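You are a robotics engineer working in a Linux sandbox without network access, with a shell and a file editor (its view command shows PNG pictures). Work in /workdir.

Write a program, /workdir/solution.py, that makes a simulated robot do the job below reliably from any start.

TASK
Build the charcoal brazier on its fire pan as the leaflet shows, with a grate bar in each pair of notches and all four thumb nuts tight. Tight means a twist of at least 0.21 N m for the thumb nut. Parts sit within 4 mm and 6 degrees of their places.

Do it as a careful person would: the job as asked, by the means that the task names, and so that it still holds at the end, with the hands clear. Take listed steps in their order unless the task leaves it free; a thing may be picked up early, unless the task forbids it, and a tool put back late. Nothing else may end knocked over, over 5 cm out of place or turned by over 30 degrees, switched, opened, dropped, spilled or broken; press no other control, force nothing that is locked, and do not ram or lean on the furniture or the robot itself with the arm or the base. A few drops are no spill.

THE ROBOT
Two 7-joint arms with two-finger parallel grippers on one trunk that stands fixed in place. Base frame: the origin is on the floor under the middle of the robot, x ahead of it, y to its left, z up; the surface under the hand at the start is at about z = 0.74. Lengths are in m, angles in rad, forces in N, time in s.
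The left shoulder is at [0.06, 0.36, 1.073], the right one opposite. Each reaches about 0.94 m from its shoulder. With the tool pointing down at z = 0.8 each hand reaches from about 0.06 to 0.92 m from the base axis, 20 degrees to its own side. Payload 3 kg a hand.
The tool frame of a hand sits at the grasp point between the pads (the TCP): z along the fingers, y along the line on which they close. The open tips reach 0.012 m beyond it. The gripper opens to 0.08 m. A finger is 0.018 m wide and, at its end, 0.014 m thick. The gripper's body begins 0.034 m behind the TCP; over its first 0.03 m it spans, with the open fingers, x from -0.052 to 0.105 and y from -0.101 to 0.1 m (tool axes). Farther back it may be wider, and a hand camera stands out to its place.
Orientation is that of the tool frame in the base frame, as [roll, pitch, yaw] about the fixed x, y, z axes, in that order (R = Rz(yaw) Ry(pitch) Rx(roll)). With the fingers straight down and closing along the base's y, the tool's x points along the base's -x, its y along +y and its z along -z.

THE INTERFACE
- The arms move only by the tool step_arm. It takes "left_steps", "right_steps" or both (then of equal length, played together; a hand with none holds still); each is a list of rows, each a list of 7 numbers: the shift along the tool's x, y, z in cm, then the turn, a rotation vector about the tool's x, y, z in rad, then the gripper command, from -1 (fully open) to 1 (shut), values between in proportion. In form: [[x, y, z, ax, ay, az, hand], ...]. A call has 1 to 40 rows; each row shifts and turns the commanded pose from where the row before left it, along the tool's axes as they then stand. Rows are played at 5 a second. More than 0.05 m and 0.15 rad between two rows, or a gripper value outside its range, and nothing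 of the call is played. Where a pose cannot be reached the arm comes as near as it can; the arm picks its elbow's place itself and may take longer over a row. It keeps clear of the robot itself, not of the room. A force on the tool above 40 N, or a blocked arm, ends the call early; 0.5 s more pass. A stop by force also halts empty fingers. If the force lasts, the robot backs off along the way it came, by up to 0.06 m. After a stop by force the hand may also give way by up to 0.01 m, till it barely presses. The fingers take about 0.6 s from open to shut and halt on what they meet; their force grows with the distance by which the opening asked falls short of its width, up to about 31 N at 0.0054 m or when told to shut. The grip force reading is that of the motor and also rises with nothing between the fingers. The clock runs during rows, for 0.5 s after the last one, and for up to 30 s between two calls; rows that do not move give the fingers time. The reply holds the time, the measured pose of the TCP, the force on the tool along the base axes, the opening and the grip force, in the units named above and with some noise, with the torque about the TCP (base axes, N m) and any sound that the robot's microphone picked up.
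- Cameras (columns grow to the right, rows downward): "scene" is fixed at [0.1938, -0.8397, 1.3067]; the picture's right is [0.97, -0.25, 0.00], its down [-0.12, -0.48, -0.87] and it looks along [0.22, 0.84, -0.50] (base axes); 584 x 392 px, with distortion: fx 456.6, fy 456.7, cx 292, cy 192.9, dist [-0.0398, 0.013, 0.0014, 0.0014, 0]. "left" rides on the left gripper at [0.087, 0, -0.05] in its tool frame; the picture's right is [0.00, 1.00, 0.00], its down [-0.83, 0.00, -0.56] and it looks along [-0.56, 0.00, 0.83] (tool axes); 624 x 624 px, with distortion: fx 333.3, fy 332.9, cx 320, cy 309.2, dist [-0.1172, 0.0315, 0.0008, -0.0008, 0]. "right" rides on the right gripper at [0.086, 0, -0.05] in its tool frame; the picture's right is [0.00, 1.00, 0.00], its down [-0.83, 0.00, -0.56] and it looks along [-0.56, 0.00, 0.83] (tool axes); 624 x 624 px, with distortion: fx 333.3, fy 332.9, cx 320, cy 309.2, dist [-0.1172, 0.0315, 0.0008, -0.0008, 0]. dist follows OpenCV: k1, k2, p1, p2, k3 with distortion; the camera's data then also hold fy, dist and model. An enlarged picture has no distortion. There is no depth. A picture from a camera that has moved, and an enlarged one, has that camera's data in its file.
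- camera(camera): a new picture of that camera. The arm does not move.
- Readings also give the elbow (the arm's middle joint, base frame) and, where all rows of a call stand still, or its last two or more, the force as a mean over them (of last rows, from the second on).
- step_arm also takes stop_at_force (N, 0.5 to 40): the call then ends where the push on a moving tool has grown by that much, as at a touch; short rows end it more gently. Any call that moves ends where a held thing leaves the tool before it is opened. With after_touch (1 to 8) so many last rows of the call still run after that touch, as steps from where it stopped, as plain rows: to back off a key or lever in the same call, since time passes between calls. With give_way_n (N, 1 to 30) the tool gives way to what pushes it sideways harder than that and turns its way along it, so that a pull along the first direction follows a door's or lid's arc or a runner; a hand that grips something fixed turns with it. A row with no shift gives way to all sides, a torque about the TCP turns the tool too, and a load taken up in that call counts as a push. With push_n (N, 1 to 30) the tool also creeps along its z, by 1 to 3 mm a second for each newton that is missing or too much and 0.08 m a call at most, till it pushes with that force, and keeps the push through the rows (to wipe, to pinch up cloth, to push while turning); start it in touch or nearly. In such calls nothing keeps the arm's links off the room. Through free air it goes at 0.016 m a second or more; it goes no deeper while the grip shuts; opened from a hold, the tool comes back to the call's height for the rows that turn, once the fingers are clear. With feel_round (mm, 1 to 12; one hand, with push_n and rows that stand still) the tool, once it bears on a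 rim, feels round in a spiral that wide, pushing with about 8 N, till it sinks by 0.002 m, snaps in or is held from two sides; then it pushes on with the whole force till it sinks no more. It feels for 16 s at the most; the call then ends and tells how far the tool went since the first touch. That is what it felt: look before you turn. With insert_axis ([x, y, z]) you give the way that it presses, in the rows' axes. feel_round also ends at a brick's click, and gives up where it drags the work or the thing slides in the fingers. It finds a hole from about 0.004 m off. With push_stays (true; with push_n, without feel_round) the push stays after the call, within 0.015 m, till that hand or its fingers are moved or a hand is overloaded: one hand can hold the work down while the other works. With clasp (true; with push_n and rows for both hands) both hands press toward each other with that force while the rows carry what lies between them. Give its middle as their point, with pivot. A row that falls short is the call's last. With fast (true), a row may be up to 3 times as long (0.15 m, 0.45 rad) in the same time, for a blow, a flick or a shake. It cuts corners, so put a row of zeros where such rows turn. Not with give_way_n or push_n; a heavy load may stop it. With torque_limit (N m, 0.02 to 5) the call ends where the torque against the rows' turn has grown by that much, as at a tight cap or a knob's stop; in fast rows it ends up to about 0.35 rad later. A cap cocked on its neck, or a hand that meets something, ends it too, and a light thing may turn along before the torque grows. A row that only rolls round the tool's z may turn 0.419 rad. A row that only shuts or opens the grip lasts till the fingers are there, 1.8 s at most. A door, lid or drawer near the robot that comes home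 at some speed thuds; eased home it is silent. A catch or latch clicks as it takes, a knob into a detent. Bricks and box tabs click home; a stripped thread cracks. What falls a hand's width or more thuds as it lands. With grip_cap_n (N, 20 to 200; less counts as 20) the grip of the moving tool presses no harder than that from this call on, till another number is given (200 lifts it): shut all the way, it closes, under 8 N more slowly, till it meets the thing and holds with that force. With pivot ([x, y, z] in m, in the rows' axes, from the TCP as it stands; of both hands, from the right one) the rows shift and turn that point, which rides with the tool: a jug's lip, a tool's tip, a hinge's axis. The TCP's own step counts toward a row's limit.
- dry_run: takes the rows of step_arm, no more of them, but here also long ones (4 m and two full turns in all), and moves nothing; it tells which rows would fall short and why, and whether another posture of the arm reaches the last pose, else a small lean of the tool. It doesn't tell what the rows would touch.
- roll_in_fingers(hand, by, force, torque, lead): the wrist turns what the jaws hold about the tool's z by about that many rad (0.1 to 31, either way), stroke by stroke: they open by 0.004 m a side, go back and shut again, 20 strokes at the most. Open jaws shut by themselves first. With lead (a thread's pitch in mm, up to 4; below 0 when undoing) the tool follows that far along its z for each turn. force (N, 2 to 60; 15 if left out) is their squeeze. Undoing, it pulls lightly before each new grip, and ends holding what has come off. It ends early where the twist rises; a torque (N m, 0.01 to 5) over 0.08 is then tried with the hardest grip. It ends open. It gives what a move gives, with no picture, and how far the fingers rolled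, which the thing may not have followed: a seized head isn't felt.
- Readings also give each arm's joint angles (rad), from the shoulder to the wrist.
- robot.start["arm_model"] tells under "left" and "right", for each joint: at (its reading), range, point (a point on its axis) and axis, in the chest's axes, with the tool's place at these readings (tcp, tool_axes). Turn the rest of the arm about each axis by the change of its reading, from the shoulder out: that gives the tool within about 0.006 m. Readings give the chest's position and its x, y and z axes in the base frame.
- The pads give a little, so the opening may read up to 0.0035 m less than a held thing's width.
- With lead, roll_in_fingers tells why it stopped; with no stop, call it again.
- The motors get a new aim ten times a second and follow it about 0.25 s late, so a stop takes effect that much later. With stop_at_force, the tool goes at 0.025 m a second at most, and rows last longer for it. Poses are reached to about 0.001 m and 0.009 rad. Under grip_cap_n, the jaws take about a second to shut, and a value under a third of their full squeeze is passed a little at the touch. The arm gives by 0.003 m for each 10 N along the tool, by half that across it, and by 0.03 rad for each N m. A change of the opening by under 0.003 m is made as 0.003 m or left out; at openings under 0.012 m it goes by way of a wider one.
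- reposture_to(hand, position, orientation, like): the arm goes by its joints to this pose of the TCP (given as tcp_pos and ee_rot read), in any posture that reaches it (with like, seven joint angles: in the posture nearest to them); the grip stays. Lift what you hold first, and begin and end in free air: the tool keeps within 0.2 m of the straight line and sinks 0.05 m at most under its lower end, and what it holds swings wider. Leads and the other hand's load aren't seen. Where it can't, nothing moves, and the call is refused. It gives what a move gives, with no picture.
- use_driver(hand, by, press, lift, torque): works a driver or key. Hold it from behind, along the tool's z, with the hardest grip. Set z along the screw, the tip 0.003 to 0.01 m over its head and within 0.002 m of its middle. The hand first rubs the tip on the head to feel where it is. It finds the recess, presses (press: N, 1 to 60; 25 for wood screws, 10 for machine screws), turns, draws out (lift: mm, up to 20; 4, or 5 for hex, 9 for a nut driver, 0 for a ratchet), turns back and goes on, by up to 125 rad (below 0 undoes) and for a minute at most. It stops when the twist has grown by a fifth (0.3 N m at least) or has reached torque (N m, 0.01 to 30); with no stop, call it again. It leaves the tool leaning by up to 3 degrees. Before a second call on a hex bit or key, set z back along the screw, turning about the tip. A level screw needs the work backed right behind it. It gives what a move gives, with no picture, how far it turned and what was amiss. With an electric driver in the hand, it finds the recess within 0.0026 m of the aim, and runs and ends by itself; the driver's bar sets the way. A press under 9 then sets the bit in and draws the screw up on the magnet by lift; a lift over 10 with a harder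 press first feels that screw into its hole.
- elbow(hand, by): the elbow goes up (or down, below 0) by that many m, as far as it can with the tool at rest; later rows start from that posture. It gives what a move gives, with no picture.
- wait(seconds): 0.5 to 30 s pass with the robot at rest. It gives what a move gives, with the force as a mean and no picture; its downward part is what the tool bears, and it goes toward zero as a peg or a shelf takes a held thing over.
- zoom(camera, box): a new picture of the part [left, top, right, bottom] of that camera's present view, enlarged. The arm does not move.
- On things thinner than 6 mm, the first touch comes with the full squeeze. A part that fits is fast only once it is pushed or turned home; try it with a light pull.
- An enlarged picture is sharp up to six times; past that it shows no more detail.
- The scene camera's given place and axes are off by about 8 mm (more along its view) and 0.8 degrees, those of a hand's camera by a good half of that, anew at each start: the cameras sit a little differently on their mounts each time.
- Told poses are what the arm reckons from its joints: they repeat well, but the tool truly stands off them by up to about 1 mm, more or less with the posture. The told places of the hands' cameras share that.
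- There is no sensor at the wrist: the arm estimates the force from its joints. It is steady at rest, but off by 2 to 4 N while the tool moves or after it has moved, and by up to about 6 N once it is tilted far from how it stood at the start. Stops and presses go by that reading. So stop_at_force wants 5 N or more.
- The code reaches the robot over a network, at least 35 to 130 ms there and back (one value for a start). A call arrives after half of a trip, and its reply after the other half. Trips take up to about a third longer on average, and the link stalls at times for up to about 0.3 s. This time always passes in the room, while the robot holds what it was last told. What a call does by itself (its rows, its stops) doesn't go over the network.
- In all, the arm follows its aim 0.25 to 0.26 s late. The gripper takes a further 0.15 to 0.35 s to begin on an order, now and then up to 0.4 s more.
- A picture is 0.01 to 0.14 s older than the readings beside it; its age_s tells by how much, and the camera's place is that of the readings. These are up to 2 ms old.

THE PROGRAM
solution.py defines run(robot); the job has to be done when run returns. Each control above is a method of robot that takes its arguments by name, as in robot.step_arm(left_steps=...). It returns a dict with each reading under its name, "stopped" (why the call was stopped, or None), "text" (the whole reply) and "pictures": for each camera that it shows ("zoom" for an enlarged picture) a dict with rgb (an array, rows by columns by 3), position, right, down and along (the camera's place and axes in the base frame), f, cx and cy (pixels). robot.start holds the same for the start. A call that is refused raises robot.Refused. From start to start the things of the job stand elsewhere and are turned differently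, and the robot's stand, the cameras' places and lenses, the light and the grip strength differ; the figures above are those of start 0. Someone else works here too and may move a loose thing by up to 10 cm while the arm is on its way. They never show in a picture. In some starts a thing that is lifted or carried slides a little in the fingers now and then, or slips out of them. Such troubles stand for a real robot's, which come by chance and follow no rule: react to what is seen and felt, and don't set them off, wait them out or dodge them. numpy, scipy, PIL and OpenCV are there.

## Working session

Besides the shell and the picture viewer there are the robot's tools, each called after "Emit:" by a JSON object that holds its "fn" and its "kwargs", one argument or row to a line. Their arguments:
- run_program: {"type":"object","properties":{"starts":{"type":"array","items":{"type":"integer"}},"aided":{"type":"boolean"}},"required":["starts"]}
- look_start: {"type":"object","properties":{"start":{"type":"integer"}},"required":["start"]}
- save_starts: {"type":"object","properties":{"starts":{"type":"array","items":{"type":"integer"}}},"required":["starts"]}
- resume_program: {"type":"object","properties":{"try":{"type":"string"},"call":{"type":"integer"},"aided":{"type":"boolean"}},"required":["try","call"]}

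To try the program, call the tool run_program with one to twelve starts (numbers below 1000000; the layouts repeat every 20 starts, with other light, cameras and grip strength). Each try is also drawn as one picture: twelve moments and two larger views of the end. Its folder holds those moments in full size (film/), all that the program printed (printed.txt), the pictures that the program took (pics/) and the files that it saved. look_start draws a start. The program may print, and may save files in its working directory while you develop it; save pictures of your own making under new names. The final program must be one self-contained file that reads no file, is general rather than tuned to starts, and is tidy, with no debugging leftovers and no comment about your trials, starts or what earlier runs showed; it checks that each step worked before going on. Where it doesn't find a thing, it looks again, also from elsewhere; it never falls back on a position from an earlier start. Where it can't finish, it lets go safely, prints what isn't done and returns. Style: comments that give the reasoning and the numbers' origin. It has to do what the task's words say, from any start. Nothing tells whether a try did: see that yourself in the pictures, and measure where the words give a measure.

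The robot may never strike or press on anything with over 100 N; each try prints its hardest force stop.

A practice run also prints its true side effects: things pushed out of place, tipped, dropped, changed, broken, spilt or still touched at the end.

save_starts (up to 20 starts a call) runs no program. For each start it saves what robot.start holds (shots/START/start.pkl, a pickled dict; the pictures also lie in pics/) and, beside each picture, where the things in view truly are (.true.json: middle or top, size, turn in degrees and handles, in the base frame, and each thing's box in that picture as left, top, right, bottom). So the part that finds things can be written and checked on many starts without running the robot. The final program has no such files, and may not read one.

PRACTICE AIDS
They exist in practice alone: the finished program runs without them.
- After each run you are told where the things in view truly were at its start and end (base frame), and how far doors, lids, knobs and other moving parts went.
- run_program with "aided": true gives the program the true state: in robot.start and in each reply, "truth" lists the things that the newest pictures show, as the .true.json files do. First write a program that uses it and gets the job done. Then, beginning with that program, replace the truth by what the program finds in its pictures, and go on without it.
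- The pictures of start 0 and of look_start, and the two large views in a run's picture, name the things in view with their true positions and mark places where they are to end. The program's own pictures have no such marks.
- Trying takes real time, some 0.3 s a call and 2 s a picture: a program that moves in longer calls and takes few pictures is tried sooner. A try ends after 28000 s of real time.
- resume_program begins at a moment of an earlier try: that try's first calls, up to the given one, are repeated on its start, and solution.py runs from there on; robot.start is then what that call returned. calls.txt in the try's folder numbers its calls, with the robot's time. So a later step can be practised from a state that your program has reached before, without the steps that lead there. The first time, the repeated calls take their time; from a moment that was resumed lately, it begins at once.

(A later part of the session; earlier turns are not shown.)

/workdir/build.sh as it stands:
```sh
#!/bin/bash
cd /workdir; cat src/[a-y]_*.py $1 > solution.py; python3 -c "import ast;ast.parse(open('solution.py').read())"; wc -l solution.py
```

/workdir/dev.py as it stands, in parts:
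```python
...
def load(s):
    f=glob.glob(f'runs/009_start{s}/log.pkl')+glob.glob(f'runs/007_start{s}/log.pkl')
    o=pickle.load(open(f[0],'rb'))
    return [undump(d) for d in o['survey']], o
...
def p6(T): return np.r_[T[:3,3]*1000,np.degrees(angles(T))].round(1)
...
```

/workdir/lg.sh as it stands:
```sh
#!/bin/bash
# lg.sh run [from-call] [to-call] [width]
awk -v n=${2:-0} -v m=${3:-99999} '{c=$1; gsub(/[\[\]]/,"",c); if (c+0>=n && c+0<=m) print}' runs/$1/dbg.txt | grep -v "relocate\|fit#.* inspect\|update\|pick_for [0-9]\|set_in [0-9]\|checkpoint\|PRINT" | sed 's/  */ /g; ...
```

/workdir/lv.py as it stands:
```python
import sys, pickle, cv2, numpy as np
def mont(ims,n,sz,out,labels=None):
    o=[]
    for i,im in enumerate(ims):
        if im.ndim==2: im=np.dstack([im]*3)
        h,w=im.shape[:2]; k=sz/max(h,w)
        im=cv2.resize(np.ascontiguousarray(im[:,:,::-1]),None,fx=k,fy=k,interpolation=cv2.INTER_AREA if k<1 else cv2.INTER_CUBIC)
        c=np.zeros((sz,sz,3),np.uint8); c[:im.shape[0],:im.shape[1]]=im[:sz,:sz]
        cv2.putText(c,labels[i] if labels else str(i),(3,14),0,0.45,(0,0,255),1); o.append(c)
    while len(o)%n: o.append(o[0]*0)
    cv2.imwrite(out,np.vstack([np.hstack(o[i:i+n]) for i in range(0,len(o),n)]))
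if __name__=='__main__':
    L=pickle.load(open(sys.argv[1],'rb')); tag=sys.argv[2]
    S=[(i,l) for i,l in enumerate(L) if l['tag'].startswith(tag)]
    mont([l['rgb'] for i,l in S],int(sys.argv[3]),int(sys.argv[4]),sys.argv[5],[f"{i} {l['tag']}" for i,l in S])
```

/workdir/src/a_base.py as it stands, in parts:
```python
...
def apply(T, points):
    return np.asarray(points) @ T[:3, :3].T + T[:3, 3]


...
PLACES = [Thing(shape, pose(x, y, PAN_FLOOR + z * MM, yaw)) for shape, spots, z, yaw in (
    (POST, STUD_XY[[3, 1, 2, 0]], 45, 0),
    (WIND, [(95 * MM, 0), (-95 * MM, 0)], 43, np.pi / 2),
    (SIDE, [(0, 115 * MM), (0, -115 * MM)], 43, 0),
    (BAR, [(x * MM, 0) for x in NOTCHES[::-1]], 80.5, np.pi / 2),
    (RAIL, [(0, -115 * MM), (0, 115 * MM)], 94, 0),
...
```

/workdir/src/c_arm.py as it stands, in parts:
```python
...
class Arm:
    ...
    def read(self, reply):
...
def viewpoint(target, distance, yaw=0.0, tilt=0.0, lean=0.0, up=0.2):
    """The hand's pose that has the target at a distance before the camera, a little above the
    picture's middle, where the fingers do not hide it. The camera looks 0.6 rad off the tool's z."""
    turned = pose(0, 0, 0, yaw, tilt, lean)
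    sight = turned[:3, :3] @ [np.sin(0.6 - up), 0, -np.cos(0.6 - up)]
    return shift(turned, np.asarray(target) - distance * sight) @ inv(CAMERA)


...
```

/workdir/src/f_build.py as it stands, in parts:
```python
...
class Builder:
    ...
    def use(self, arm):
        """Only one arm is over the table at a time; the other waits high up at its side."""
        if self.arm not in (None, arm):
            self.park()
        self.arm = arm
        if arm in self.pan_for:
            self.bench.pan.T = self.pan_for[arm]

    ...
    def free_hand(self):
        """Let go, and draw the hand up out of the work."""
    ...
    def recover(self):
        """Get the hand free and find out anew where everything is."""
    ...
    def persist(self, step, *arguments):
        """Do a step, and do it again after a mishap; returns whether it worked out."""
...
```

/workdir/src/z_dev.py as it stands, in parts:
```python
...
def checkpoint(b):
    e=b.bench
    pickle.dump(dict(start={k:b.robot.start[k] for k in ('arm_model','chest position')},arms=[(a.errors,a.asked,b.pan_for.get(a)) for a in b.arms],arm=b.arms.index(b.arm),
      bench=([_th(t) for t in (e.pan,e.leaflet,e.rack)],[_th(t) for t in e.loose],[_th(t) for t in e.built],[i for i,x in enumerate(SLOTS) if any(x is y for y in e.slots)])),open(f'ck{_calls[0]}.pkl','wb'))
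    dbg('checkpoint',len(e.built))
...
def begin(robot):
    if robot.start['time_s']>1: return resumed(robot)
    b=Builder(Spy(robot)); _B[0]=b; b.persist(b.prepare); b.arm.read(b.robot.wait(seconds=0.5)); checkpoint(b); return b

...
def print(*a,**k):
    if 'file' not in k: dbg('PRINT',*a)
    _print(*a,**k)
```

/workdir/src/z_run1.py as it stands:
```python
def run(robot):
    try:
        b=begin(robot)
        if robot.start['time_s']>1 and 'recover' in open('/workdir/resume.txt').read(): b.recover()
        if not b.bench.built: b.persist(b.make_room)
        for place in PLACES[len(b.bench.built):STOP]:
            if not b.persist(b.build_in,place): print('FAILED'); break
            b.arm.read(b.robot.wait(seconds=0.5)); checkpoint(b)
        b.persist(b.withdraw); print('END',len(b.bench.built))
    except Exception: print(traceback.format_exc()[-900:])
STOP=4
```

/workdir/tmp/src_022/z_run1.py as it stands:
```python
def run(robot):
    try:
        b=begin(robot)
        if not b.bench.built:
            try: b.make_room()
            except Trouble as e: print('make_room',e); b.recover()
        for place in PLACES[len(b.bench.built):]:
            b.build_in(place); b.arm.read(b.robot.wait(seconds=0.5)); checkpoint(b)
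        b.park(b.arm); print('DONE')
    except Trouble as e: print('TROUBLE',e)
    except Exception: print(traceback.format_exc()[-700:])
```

```bash
cd /workdir && cat > src/z_run2.py <<'E'
def run(robot):
    try:
        b=begin(robot)
        b.arm=b.arms[0]; b.free_hand(); b.use(b.arms[1]); b.use(b.arms[0])
        b.recover()
        for place in PLACES[len(b.bench.built):4]:
            if not b.persist(b.build_in,place): print('FAILED'); break
            b.arm.read(b.robot.wait(seconds=0.5)); checkpoint(b)
        b.persist(b.withdraw); print('END',len(b.bench.built))
    except Exception: print(traceback.format_exc()[-900:])
E
sed -i 's/^STOP=4/STOP=18/' src/z_run1.py; ./build.sh "src/z_dev.py src/z_run2.py"
```

```text
1677 solution.py
```

Emit:
{"fn": "resume_program", "kwargs": {
  "try": "022_start6",
  "call": 232,
  "aided": true
}}

```text
start 6: the program ran to its end; ended at 1058 s after 514 calls; force stops 0; side effects: none; picture: runs/025_start6/film.png
truly, at the start (base frame, m): grooved post middle [0.26, -0.298, 0.785], turned 150.0 degrees; grate bar middle [0.225, 0.128, 0.748], turned -85.0 degrees; grooved post middle [0.239, -0.388, 0.785], turned -40.0 degrees; grate bar middle [0.284, 0.306, 0.748], turned -92.0 degrees; grooved post middle [0.391, -0.428, 0.785], turned 98.0 degrees; grate bar middle [0.324, 0.29, 0.748], turned -92.0 degrees; grooved post middle [0.549, -0.458, 0.785], turned 18.0 degrees; grate bar middle [0.369, 0.296, 0.748], turned -89.0 degrees; vented wind plate middle [0.477, -0.313, 0.791], turned -98.0 degrees; notched side plate middle [0.388, -0.301, 0.791], turned -98.0 degrees; top rail middle [0.433, 0.245, 0.744], turned -92.0 degrees; vented wind plate middle [0.522, -0.319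, 0.791], turned -98.0 degrees; notched side plate middle [0.432, -0.307, 0.791], turned -98.0 degrees; top rail middle [0.537, 0.359, 0.744], turned 60.0 degrees; thumb nut middle [0.531, 0.161, 0.747], turned 156.0 degrees; thumb nut middle [0.33, -0.54, 0.747], turned 109.0 degrees
truly, at the end (base frame, m): grooved post middle [0.305, -0.155, 0.809], turned 90.0 degrees; grate bar middle [0.225, 0.128, 0.748], turned -85.0 degrees; grooved post middle [0.496, -0.156, 0.809], turned 0.0 degrees; grate bar middle [0.284, 0.306, 0.748], turned -92.0 degrees; grooved post middle [0.306, 0.075, 0.809], turned 90.0 degrees; grate bar middle [0.324, 0.29, 0.748], turned -92.0 degrees; grate bar middle [0.369, 0.296, 0.748], turned -89.0 degrees; vented wind plate middle [0.477, -0.313, 0.791], turned -98.0 degrees; notched side plate middle [0.388, -0.301, 0.791], turned -98.0 degrees; top rail middle [0.433, 0.245, 0.744], turned -92.0 degrees; vented wind plate middle [0.522, -0.319, 0.791], turned -98.0 degrees; notched side plate middle [0.432, -0.307, 0.791], turned -98.0 degrees; top rail middle [0.537, 0.359, 0.744], turned 60.0 degrees; thumb nut middle [0.33, -0.54, 0.747], turned 109.0 degrees; thumb nut middle [0.309, -0.365, 0.747], turned -128.0 degrees
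truly, parts that move: pizza box left front ear turns from 90 (shut) to 0 (open) degrees: -0 at the start, -0 to -0 on the way, -0 at the end
Setback: the left arm could not reach where it was sent.
Setback: the left arm was stopped: stopped in row 10 (left hand): the arm was blocked (arm near the other arm).
Setback: the left arm was stopped: stopped in row 17 (left hand): the arm was blocked (arm near the other arm).
Setback: the left arm was stopped: stopped in row 17 (left hand): the arm was blocked (arm near the other arm).
solution.py:1603: UserWarning: Gimbal lock detected. Setting third angle to zero since it is not possible to uniquely determine all angles.
  traced(Builder,'set_down',lambda s,r,*a:(p6(a[0]),))
END 4
```

```bash
cd /workdir && ./lg.sh 025_start6 0 9999 230 | head -150
```

```text
[247] measure_pan [399.4 -39.9 -0.1] [0.67, 0.68, 0.66, 0.59] #4
[273] fit#5 find_plates rack 0.57 [-0.1 -0.1 0. 0. 0. 0. ]
[276] dry choose left: row 6, 7, 8, 9 (row 6: the arm would meet the other arm; short by 0.093 m and 0.192 rad; another posture of the arm reaches 
[277] dry choose left: row 9, 10, 11, 12 (row 9: the arm would meet the other arm; short by 0.087 m and 0.209 rad; another posture of the arm reach
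[278] dry choose left: row 6, 7, 8, 9 (row 6: the arm would meet the other arm; short by 0.147 m and 0.122 rad; another posture of the arm reaches 
[279] dry choose left: row 9, 10, 11, 12 (row 9: the arm would meet the other arm; short by 0.092 m and 0.017 rad; another posture of the arm reach
[280] dry choose left: row 7, 8, 9, 10 (row 7: the arm would meet the other arm; short by 0.094 m and 0.314 rad; another posture of the arm reaches
[281] dry choose left: row 10, 11, 12, 13 (row 10: the arm would meet the other arm; short by 0.081 m and 0.367 rad; another posture of the arm rea
[295] take right post [392.5 -428.2 97.6] w 0.026 g 22.6 F [1.5 -0.7 -2.4]
[298] true in hand [0.4 -0. -36.9] tilt 1
[302] measure_pan [401.4 -40.4 -0.2] [0.73, 0.58, 0.78, 0.56] #11
[305] true in hand [0.6 -0.1 -37.5] tilt 0
[306] fit#12 held 0.78 [-0.5 -39.8] -> [-0.7 -0.7 -39.7 -0.1 0.1 0.2]
[306] fit#13 held 0.78 [-0.5 -39.8] -> [-0.7 -0.7 -39.7 -0.1 0.1 0.2]
[313] lower 0.1 [] [-0. -0.4 0.1 0.1 0.3 -0.1] [0.1 -1. 2.4]
[323] inspect [0.6 -0.2 -0.1 0.3 0. 0. ]
[327] dry choose left: row 6, 7, 8 (row 6: the arm would meet the other arm; short by 0.153 m and 0.314 rad; another posture of the arm reaches the
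[328] dry choose left: row 9, 10, 11 (row 9: the arm would meet the other arm; short by 0.073 m and 0.175 rad; another posture of the arm reaches t
[329] dry choose left: row 6, 7, 8 (row 6: the arm would meet the other arm; short by 0.147 m and 0.122 rad; another posture of the arm reaches the
[330] dry choose left: row 9, 10, 11 (row 9: the arm would meet the other arm; short by 0.076 m and 0.0 rad; another posture of the arm reaches the
[331] dry choose left: row 7, 8, 9, 10 (row 7: the arm would meet the other arm; short by 0.08 m and 0.262 rad; another posture of the arm reaches 
[332] dry choose left: row 10, 11, 12, 13 (row 10: the arm would meet the other arm; short by 0.054 m and 0.244 rad; another posture of the arm rea
[333] dry shunt left: row 7, 8 (row 7: the arm would meet the other arm; short by 0.08 m and 0.262 rad; no clear posture reaches the last pose fro
[334] dry shunt left: row 10, 11 (row 10: the arm would meet the other arm; short by 0.054 m and 0.244 rad; no clear posture reaches the last pose
[335] dry shunt left: row 6, 7 (row 6: the arm would meet the other arm; short by 0.153 m and 0.314 rad; no clear posture reaches the last pose fr
[336] dry shunt left: row 9, 10 (row 9: the arm would meet the other arm; short by 0.073 m and 0.175 rad; no clear posture reaches the last pose f
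[337] dry shunt left: row 6, 7 (row 6: the arm would meet the other arm; short by 0.147 m and 0.122 rad; no clear posture reaches the last pose fr
[338] dry shunt left: row 9, 10 (row 9: the arm would meet the other arm; short by 0.076 m and 0.0 rad; no clear posture reaches the last pose fro
[339] dry shunt left: row 7, 8 (row 7: the arm would meet the other arm; short by 0.084 m and 0.279 rad; another posture of the arm reaches the la
[340] dry shunt left: row 11, 12 (row 11: the arm would meet the other arm; short by 0.078 m and 0.367 rad; another posture of the arm reaches the
[341] dry shunt left: row 6, 7 (row 6: the arm would meet the other arm; short by 0.145 m and 0.297 rad; no clear posture reaches the last pose fr
[342] dry shunt left: row 9, 10 (row 9: the arm would meet the other arm; short by 0.118 m and 0.262 rad; no clear posture reaches the last pose f
[343] dry shunt left: row 6, 7 (row 6: the arm is stretched; short by 0.016 m and 0.017 rad; no clear posture reaches the last pose from here; it 
[344] dry shunt left: row 9, 10 (row 9: the arm is stretched; short by 0.019 m and 0.017 rad; no clear posture reaches the last pose from here; it
[345] dry shunt left: row 7 (row 7: the arm would meet the other arm; short by 0.004 m and 0.017 rad; another posture of the arm reaches the last 
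[346] dry shunt left: row 11 (row 11: the arm would meet the other arm; short by 0.007 m and 0.035 rad; another posture of the arm reaches the las
[347] dry shunt left: row 6 (row 6: the arm would meet the other arm; short by 0.017 m and 0.035 rad; another posture of the arm reaches the last 
[348] dry shunt left: row 9 (row 9: the arm would meet the other arm; short by 0.022 m and 0.052 rad; another posture of the arm reaches the last 
[349] dry shunt left: row 6, 7 (row 6: the arm would meet the other arm; short by 0.178 m and 0.14 rad; no clear posture reaches the last pose fro
[350] dry shunt left: row 9, 10 (row 9: the arm would meet the other arm; short by 0.076 m and 0.035 rad; no clear posture reaches the last pose f
[357] step_arm left p [0.2393 -0.3884 0.8943] F [4.0, 1.9, -0.3] w 0.0419 | left hand out of reach, approached as far as the arm can: row 14 (row 14: the arm would meet the other arm; short by 0.005 m and 0.0 rad) 
[357] take TROUBLE the left arm could not reach where it was sent
[357] shunt TROUBLE the left arm could not reach where it was sent
[357] pick_for TROUBLE the left arm could not reach where it was sent
[366] measure_pan [399.6 -40.2 -0.1] [0.67, 0.68, 0.66, 0.58] #20
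[392] fit#21 find_plates rack 0.58 [-0. 0.2 0. 0.1 0. 0. ]
[402] inspect None
[403] dry choose left: row 3, 4, 5, 6 (row 3: the arm would meet the other arm; short by 0.094 m and 0.401 rad; another posture of the arm reaches 
[404] dry choose left: row 8, 9, 10, 11 (row 8: the arm would meet the other arm; short by 0.13 m and 0.297 rad; another posture of the arm reaches
[405] dry choose left: row 3, 4, 5, 6 (row 3: the arm would meet the other arm; short by 0.088 m and 0.035 rad; another posture of the arm reaches 
[406] dry choose left: row 8, 9, 10, 11 (row 8: the arm would meet the other arm; short by 0.13 m and 0.017 rad; another posture of the arm reaches
[407] dry choose left: row 5, 6, 7, 8 (row 5: the arm would meet the other arm; short by 0.088 m and 0.75 rad; another posture of the arm reaches t
[408] dry choose left: row 9, 10, 11, 12 (row 9: the arm would meet the other arm; short by 0.045 m and 0.209 rad; another posture of the arm reach
[409] dry shunt left: row 5, 6 (row 5: the arm would meet the other arm; short by 0.088 m and 0.75 rad; no clear posture reaches the last pose fro
[410] dry shunt left: row 9, 10 (row 9: the arm would meet the other arm; short by 0.045 m and 0.209 rad; no clear posture reaches the last pose f
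[411] dry shunt left: row 3, 4 (row 3: the arm would meet the other arm; short by 0.094 m and 0.401 rad; no clear posture reaches the last pose fr
[412] dry shunt left: row 8, 9 (row 8: the arm would meet the other arm; short by 0.13 m and 0.297 rad; no clear posture reaches the last pose fro
[413] dry shunt left: row 3, 4 (row 3: the arm would meet the other arm; short by 0.088 m and 0.035 rad; no clear posture reaches the last pose fr
[414] dry shunt left: row 8, 9 (row 8: the arm would meet the other arm; short by 0.13 m and 0.017 rad; no clear posture reaches the last pose fro
[415] dry shunt left: row 5, 6, 7 (row 5: the arm would meet the other arm; short by 0.056 m and 0.489 rad; another posture of the arm reaches the
[416] dry shunt left: row 10, 11 (row 10: the arm would meet the other arm; short by 0.061 m and 0.279 rad; another posture of the arm reaches the
[417] dry shunt left: row 4, 5 (row 4: the arm would meet the other arm; short by 0.097 m and 0.419 rad; no clear posture reaches the last pose fr
[418] dry shunt left: row 8, 9 (row 8: the arm would meet the other arm; short by 0.161 m and 0.367 rad; no clear posture reaches the last pose fr
[419] dry shunt left: row 3, 4 (row 3: the arm is stretched; short by 0.034 m and 0.035 rad; no clear posture reaches the last pose from here; it 
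[420] dry shunt left: row 8, 9 (row 8: the arm would meet the other arm; short by 0.031 m and 0.017 rad; no clear posture reaches the last pose fr
[421] dry shunt left: row 6, 7 (row 6: the arm would meet the other arm; short by 0.035 m and 0.314 rad; another posture of the arm reaches the la
[422] dry shunt left: row 11 (row 11: the arm would meet the other arm; short by 0.077 m and 0.0 rad; another posture of the arm reaches the last 
[423] dry shunt left: row 4, 5 (row 4: the arm would meet the other arm; short by 0.078 m and 0.332 rad; another posture of the arm reaches the la
[424] dry shunt left: row 8, 9 (row 8: the arm would meet the other arm; short by 0.108 m and 0.244 rad; another posture of the arm reaches the la
[425] dry shunt left: row 3, 4 (row 3: the arm would meet the other arm; short by 0.11 m and 0.07 rad; no clear posture reaches the last pose from
[426] dry shunt left: row 8, 9 (row 8: the arm would meet the other arm; short by 0.13 m and 0.052 rad; no clear posture reaches the last pose fro
[427] dry shunt left: row 5 (row 5: the arm would meet the other arm; short by 0.057 m and 0.0 rad; another posture of the arm reaches the last po
[428] dry shunt left: row 9 (row 9: the arm would meet the other arm; short by 0.057 m and 0.0 rad; another posture of the arm reaches the last po
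[429] dry shunt left: row 4, 5, 6, 7 (row 4: the arm would meet the other arm; short by 0.007 m and 0.07 rad; no clear posture reaches the last po
[430] dry shunt left: row 10, 11 (row 10: the arm would meet the other arm; short by 0.13 m and 0.611 rad; no clear posture reaches the last pose 
[431] dry shunt left: row 4, 5 (row 4: the arm would meet the other arm; short by 0.107 m and 0.489 rad; no clear posture reaches the last pose fr
[432] dry shunt left: row 8, 9 (row 8: the arm would meet the other arm; short by 0.184 m and 0.454 rad; no clear posture reaches the last pose fr
[435] dry shunt right: row 3, 4 (row 3: the arm would meet the robot's body; short by 0.097 m and 0.244 rad; another posture of the arm reaches th
[436] dry shunt right: row 8, 9 (row 8: joint 2, 4 at its end; short by 0.044 m and 0.035 rad; another posture of the arm reaches the last pose)
[437] dry shunt right: row 3, 4 (row 3: joint 2, 4 at its end; short by 0.021 m and 0.017 rad; another posture of the arm reaches the last pose)
[438] dry shunt right: row 9, 10 (row 9: joint 2, 4 at its end; short by 0.016 m and 0.07 rad; another posture of the arm reaches the last pose)
[439] dry shunt right: row 4, 5 (row 4: the arm would meet the robot's body; short by 0.017 m and 0.052 rad; another posture of the arm reaches th
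[440] dry shunt right: row 9 (row 9: the arm would meet the robot's body; short by 0.077 m and 0.0 rad; another posture of the arm reaches the las
[453] take right post [240.2 -388.3 49.7] w 0.026 g 22.8 F [-2.6 -2.5 -1.7]
[457] lower 0.1 [] [0.3 0.8 0.2 -0.2 -0.1 -0.2] [-0.5 -1.5 0.9]
[459] set_down [400. -450. 785. 90. 0. 0.]
[459] shunt True post [240.2 -388.3 785. 49.7 0. 0. ]
[471] take right post [401. -449.3 89.9] w 0.026 g 23.1 F [2.5 -0.7 -2.7]
[474] true in hand [0.6 0.3 -37.5] tilt 0
[478] measure_pan [401.6 -40.7 -0.1] [0.75, 0.57, 0.79, 0.56] #31
[481] true in hand [1.1 -0.2 -37.4] tilt 0
[482] fit#32 held 0.87 [0.2 -39.9] -> [-0.1 -0.6 -39.7 -0. 0.2 0.3]
[482] fit#33 held 0.87 [0.2 -39.9] -> [-0.1 -0.5 -39.7 -0. 0.2 0.3]
[489] lower 0.2 [] [0.1 -0.1 0.2 0.2 0.1 0.1] [-1.5 -0.4 0.6]
[499] inspect [0.6 -0.3 -0. -0.1 0. 0. ]
[508] step_arm left p [0.2977 -0.3355 0.9026] F [2.1, 1.4, 1.3] w 0.0799 | the left forearm leant on something, up to 12 N stops so far: 1 stopped in row 10 (left hand): the arm was blocked (arm near the other arm); the commanded 
[508] stand_up TROUBLE the left arm was stopped: stopped in row 10 (left hand): the arm was blocked (arm near the other arm)
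[508] pick_for TROUBLE the left arm was stopped: stopped in row 10 (left hand): the arm was blocked (arm near the other arm)
[517] measure_pan [399.5 -40.2 -0.1] [0.65, 0.69, 0.64, 0.54] #39
[543] fit#40 find_plates rack 0.55 [-0. -0.2 0. -0. 0. 0. ]
[553] inspect None
[555] step_arm left p [0.288 -0.3162 0.9059] F [0.6, 3.7, 1.8] w 0.0799 | stops so far: 2 stopped in row 17 (left hand): the arm was blocked (arm near the other arm); the commanded pose is now the measured one
[555] stand_up TROUBLE the left arm was stopped: stopped in row 17 (left hand): the arm was blocked (arm near the other arm)
[555] pick_for TROUBLE the left arm was stopped: stopped in row 17 (left hand): the arm was blocked (arm near the other arm)
[564] measure_pan [399.6 -40.2 -0.1] [0.7, 0.66, 0.64, 0.57] #46
[590] fit#47 find_plates rack 0.58 [0.1 0.1 0. -0. 0. 0. ]
[600] inspect None
[602] step_arm left p [0.2866 -0.3213 0.9048] F [2.5, 3.8, 2.5] w 0.0799 | stops so far: 3 stopped in row 17 (left hand): the arm was blocked (arm near the other arm); the commanded pose is now the measured one
[602] stand_up TROUBLE the left arm was stopped: stopped in row 17 (left hand): the arm was blocked (arm near the other arm)
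[602] pick_for TROUBLE the left arm was stopped: stopped in row 17 (left hand): the arm was blocked (arm near the other arm)
[611] measure_pan [399.4 -40. -0.1] [0.68, 0.69, 0.68, 0.56] #53
[637] fit#54 find_plates rack 0.58 [0. 0.4 0. 0.1 0. 0. ]
[647] inspect None
[655] shunt False fallen post [300.1 -322.5 753. -29. 0. 0. ]
[668] take left fallen post [300.5 -322.6 -29. ] w 0.026 g 23.8 F [2.1 2.9 -0.9]
[672] lower 0.1 [] [-0.4 0.1 0.1 -0.2 -0.1 0. ] [1.6 3.4 5.6]
[674] set_down [640. 360. 753. -90. 0. 0.]
[674] shunt True fallen post [300.5 -322.6 753. -29. 0. 0. ]
[674] stand_up True [300.5 -322.6 753. -29. 0. 0. ]
[695] take left fallen post [640.6 360.7 -90.2] w 0.026 g 22.5 F [-0.6 2.1 -0.1]
[699] lower 0.3 [] [-0.2 -0.3 0.7 -0.1 -0. -0.2] [2.6 5.2 4.8]
[701] set_down [610. 330. 785. -90. -90. 0.]
[701] shunt True fallen post [640.6 360.7 753. -90.2 0. 0. ]
[701] stand_up True [640.6 360.7 753. -90.2 0. 0. ]
[713] take left post [609.3 330.4 -90.5] w 0.0259 g 23.1 F [2.8 4.2 0.5]
[716] true in hand [-0.1 0.2 -40.1] tilt 0
[720] measure_pan [399.8 -40.4 -0.1] [0.71, 0.7, 0.76, 0.68] #68
[723] true in hand [-0.5 -0.5 -40.8] tilt 0
[724] fit#69 held 0.79 [0.4 -40.7] -> [-1.2 0.1 -39.6 0.1 -0.1 -0. ]
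[724] fit#70 held 0.79 [0.4 -40.7] -> [-1.3 0.1 -39.6 0.1 -0.1 -0. ]
[731] lower 1.0 [] [-0.3 0.2 1. 0.1 0. -0.1] [0.8 2.5 2.3]
[741] inspect [0.2 0.2 0.2 -0.1 0. 0. ]
```

```bash
cd /workdir && cat > tmp/t1.py <<'E'
from dev import *
at=np.array([.3001,-.3225,.753])
for side in range(4):
  for tilt in (0,.3):
    T=viewpoint(at+[0,0,.013],0.15+0.6*.045,np.radians(-29)+(side+.5)*np.pi/2,tilt)
    w=apply(T,[0,0,.21]); print(side,tilt,p6(T),'wrist',w.round(3),'d other',np.hypot(w[0]-.06,w[1]+.36).round(3))
import json
for s in range(20):
    fs=glob.glob(f'shots/{s}/**/*.true.json',recursive=True)
    th={}
    for f in fs:
        j=json.load(open(f)); j=j if isinstance(j,list) else j.get('things',j)
        for t in j: th[(t['name'],tuple(np.round(t.get('centre',t.get('middle',t.get('top'))),2)))]=t
    pan=[t for k,t in th.items() if 'pan' in k[0]]
    near=[(k[0].split()[-1],round(min(np.hypot(k[1][0]-.06,abs(k[1][1])-.36) for _ in [0]),2)) for k in th if np.hypot(k[1][0]-.06,abs(k[1][1])-.36)<0.3 and k[1][2]<0.85]
    print(s,[(t.get('centre'),t.get('turn',t.get('turned'))) for t in pan][:1],near)
E
./py tmp/t1.py; ls shots | head -30; cat src/z_reach.py | head -50
```

```text
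0 0 [ 317.5 -317.5  879.    16.     0.     0. ] wrist [ 0.317 -0.318  1.089] d other 0.261
0 0.3 [ 348.8 -308.5  868.6   16.    17.2    0. ] wrist [ 0.408 -0.291  1.069] d other 0.355
1 0 [ 295.1 -305.1  879.   106.     0.     0. ] wrist [ 0.295 -0.305  1.089] d other 0.241
1 0.3 [ 286.1 -273.8  868.6  106.    17.2    0. ] wrist [ 0.269 -0.214  1.069] d other 0.255
2 0 [ 282.7 -327.5  879.  -164.     0.     0. ] wrist [ 0.283 -0.327  1.089] d other 0.225
2 0.3 [ 251.4 -336.5  868.6 -164.    17.2    0. ] wrist [ 0.192 -0.354  1.069] d other 0.132
3 0 [ 305.1 -339.9  879.   -74.     0.     0. ] wrist [ 0.305 -0.34   1.089] d other 0.246
3 0.3 [ 314.1 -371.2  868.6  -74.    17.2    0. ] wrist [ 0.331 -0.431  1.069] d other 0.28
0 [] [('bar', np.float64(0.17)), ('post', np.float64(0.25)), ('bar', np.float64(0.23)), ('post', np.float64(0.19)), ('bar', np.float64(0.29))]
1 [] [('bar', np.float64(0.24)), ('bar', np.float64(0.28)), ('post', np.float64(0.28))]
2 [] [('bar', np.float64(0.29))]
3 [] [('bar', np.float64(0.25)), ('bar', np.float64(0.28))]
4 [] [('bar', np.float64(0.16)), ('bar', np.float64(0.25)), ('nut', np.float64(0.3))]
5 [] [('bar', np.float64(0.27)), ('post', np.float64(0.26))]
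6 [] [('post', np.float64(0.21)), ('bar', np.float64(0.28)), ('post', np.float64(0.18)), ('bar', np.float64(0.23)), ('bar', np.float64(0.27))]
7 [] [('bar', np.float64(0.23)), ('bar', np.float64(0.29))]
8 [] [('bar', np.float64(0.28)), ('post', np.float64(0.28))]
9 [] [('bar', np.float64(0.22)), ('bar', np.float64(0.28)), ('nut', np.float64(0.28))]
10 [] [('bar', np.float64(0.25)), ('bar', np.float64(0.29))]
11 [] [('bar', np.float64(0.24)), ('bar', np.float64(0.23)), ('bar', np.float64(0.28)), ('post', np.float64(0.28))]
12 [] [('bar', np.float64(0.19)), ('bar', np.float64(0.26)), ('post', np.float64(0.29))]
13 [] [('bar', np.float64(0.21)), ('post', np.float64(0.27)), ('bar', np.float64(0.25)), ('bar', np.float64(0.29)), ('plate', np.float64(0.26))]
14 [] [('post', np.float64(0.23)), ('bar', np.float64(0.2)), ('bar', np.float64(0.24)), ('bar', np.float64(0.28)), ('post', np.float64(0.25))]
15 [] [('bar', np.float64(0.21)), ('bar', np.float64(0.28)), ('post', np.float64(0.28))]
16 [] [('bar', np.float64(0.19)), ('bar', np.float64(0.25)), ('bar', np.float64(0.29))]
17 [] [('bar', np.float64(0.23)), ('bar', np.float64(0.29))]
18 [] [('bar', np.float64(0.24)), ('bar', np.float64(0.29))]
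19 [] [('bar', np.float64(0.24)), ('bar', np.float64(0.27))]
0
1
10
11
12
13
14
15
16
17
18
19
2
3
4
5
6
7
8
9

import pickle
np.set_printoptions(precision=3, suppress=True, linewidth=200)
def dump(view): return dict(view.__dict__, arm=view.arm.side, fields={})
def run(robot):
    L, R = Arm(robot,'left'), Arm(robot,'right')
    for a in (L,R): a.move(pose(*a.T[:2,3],1.15))
    # hand pictures
    V=[]
    L.move(pose(0.5,0.12,1.0)); 
    for H in (viewpoint((0.5,0.12,1.03),0.35,np.pi/2,-0.9,up=0.1),):
        print(R.reaches(H)); R.move(H); V.append((dump(R.look()),L.T))
        L.move(pose(0.5,0.12,1.0,-np.pi/2)); V.append((dump(R.look()),L.T))
        L.grip(0.0); V.append((dump(R.look()),L.T))
        L.move(pose(0.5,0.12,1.0,0)); V.append((dump(R.look()),L.T))
    pickle.dump(V,open('hand.pkl','wb'))
    R.move(pose(0.5,-0.3,1.15)); R.move(pose(0.38,-0.58,1.12))
    f=open('reach.txt','w')
    L.grip(0.03)
    def dry(a,*T):
        rows = [[float(value) for value in row] for row in a.rows(T, 0.3, 0.8)]
        return robot.dry_run(**{a.side + "_steps": rows})["text"]
    for yaw in (-np.pi/2,np.pi/2):
      L.move(pose(0.45,0.36,1.05,yaw))
      for tilt in (0,0.35,0.6,-0.2):
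        for x,y in ((0.225,0.30),(0.225,0.40),(0.225,0.48),(0.26,0.30),(0.26,0.40),(0.26,0.48),(0.29,0.30),(0.29,0.40),(0.29,0.48)):
            t=dry(L,pose(x,y,0.85,yaw,tilt),pose(x,y,0.755,yaw,tilt))
            print('L',round(yaw,1),tilt,x,y,repr(t),file=f)
    L.move(pose(0.45,0.36,1.05,0))
    for tilt in (0.35,0.52,0.7):
        for x,y in ((0.205,0.30),(0.205,0.40),(0.205,0.48),(0.24,0.36),(0.27,0.36)):
            t=dry(L,pose(x,y,0.85,0,tilt),pose(x,y,0.757,0,tilt))
            print('L',0,tilt,x,y,repr(t),file=f)
    L.move(pose(0.45,0.6,1.15,0)); L.move(pose(0.25,0.85,1.15,0))
    for yaw in (np.pi/2,-np.pi/2):
      R.move(pose(0.45,0.0,1.1,yaw))
      for tilt in (0,0.35,-0.2):
        for x,y in ((0.225,0.27),(0.225,0.33),(0.225,0.40),(0.26,0.30),(0.26,0.40),(0.29,0.30),(0.29,0.40),(0.29,0.45)):
            t=dry(R,pose(x,y,0.95,yaw,tilt),pose(x,y,0.755,yaw,tilt))
            print('R',round(yaw,1),tilt,x,y,repr(t),file=f)
    f.close()
```

```bash
cd /workdir && grep -n "fit#" runs/025_start6/dbg.txt | sed -n '/\[64[0-9]\]/,$p' | cut -c1-140 | head -24; ls runs/025_start6/pics | tail -50 | tr '\n' ' '
```

```text
145:[647]   fit#55 inspect post 0.06 [ 0.5 -1.2  2.1 43.6  0.   0. ]
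146:[647]   fit#56 inspect post 0.09 [ 0.8 -7.5  7.7 -5.8  0.   0. ]
148:[655]   fit#57 relocate fallen post 0.80 [ 1.5 -0.7  0.   0.4  0.   0. ]
150:[661]   fit#58 relocate fallen post 0.84 [ 0.2 -0.   0.   0.   0.   0. ]
151:[664]   fit#59 relocate fallen post 0.74 [0.2 0.2 0.  0.  0.  0. ]
157:[682]   fit#60 relocate fallen post 0.72 [-1.   0.5  0.  -0.1  0.   0. ]
158:[688]   fit#61 relocate fallen post 0.63 [ 0.7  0.2  0.  -0.2  0.   0. ]
159:[691]   fit#62 relocate fallen post 0.79 [-0.3 -0.1 -0.   0.   0.   0. ]
166:[706]   fit#63 relocate post 0.96 [-0.7 -0.7  0.  -0.3  0.   0. ]
167:[709]   fit#64 relocate post 0.91 [ 0.4 -0.1  0.  -0.2  0.   0. ]
172:[724]   fit#69 held 0.79 [  0.4 -40.7] -> [ -1.2   0.1 -39.6   0.1  -0.1  -0. ]
173:[724]   fit#70 held 0.79 [  0.4 -40.7] -> [ -1.3   0.1 -39.6   0.1  -0.1  -0. ]
176:[741]   fit#71 inspect post 0.89 [ 0.2  0.2  0.2 -0.1  0.   0. ]
177:[741]   fit#72 inspect post 0.89 [ 0.2  0.2 -7.8 -0.1  0.   0. ]
713_left.json 713_left.png 714_zoom.json 714_zoom.png 728_left.json 728_left.png 729_zoom.json 729_zoom.png 732_left.json 732_left.png 733_zoom.json 733_zoom.png 738_left.json 738_left.png 739_zoom.json 739_zoom.png 741_left.json 741_left.png 742_zoom.json 742_zoom.png 756_left.json 756_left.png 757_zoom.json 757_zoom.png 759_left.json 759_left.png 760_zoom.json 760_zoom.png 768_left.json 768_left.png 769_zoom.json 769_zoom.png 770_zoom.json 770_zoom.png 771_zoom.json 771_zoom.png 772_zoom.json 772_zoom.png 775_left.json 775_left.png 776_zoom.json 776_zoom.png 788_left.json 788_left.png 789_zoom.json 789_zoom.png 792_left.json 792_left.png 793_zoom.json 793_zoom.png 
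```

```bash
cd /workdir && python3 - <<'E'
import cv2,numpy as np
r='runs/025_start6/'
a=cv2.imread(r+'fit057.jpg'); b=cv2.imread(r+'fit060.jpg'); c=cv2.imread(r+'fit071.jpg')
print(a.shape,b.shape,c.shape)
w=max(x.shape[1] for x in (a,b,c))
im=np.vstack([np.pad(x,((0,0),(0,w-x.shape[1]),(0,0))) for x in (a,b,c)])
cv2.imwrite('tmp/m.png',cv2.resize(im,None,fx=0.7,fy=0.7,interpolation=cv2.INTER_AREA))
E
```

```text
(624, 1248, 3) (624, 1248, 3) (624, 1248, 3)
```

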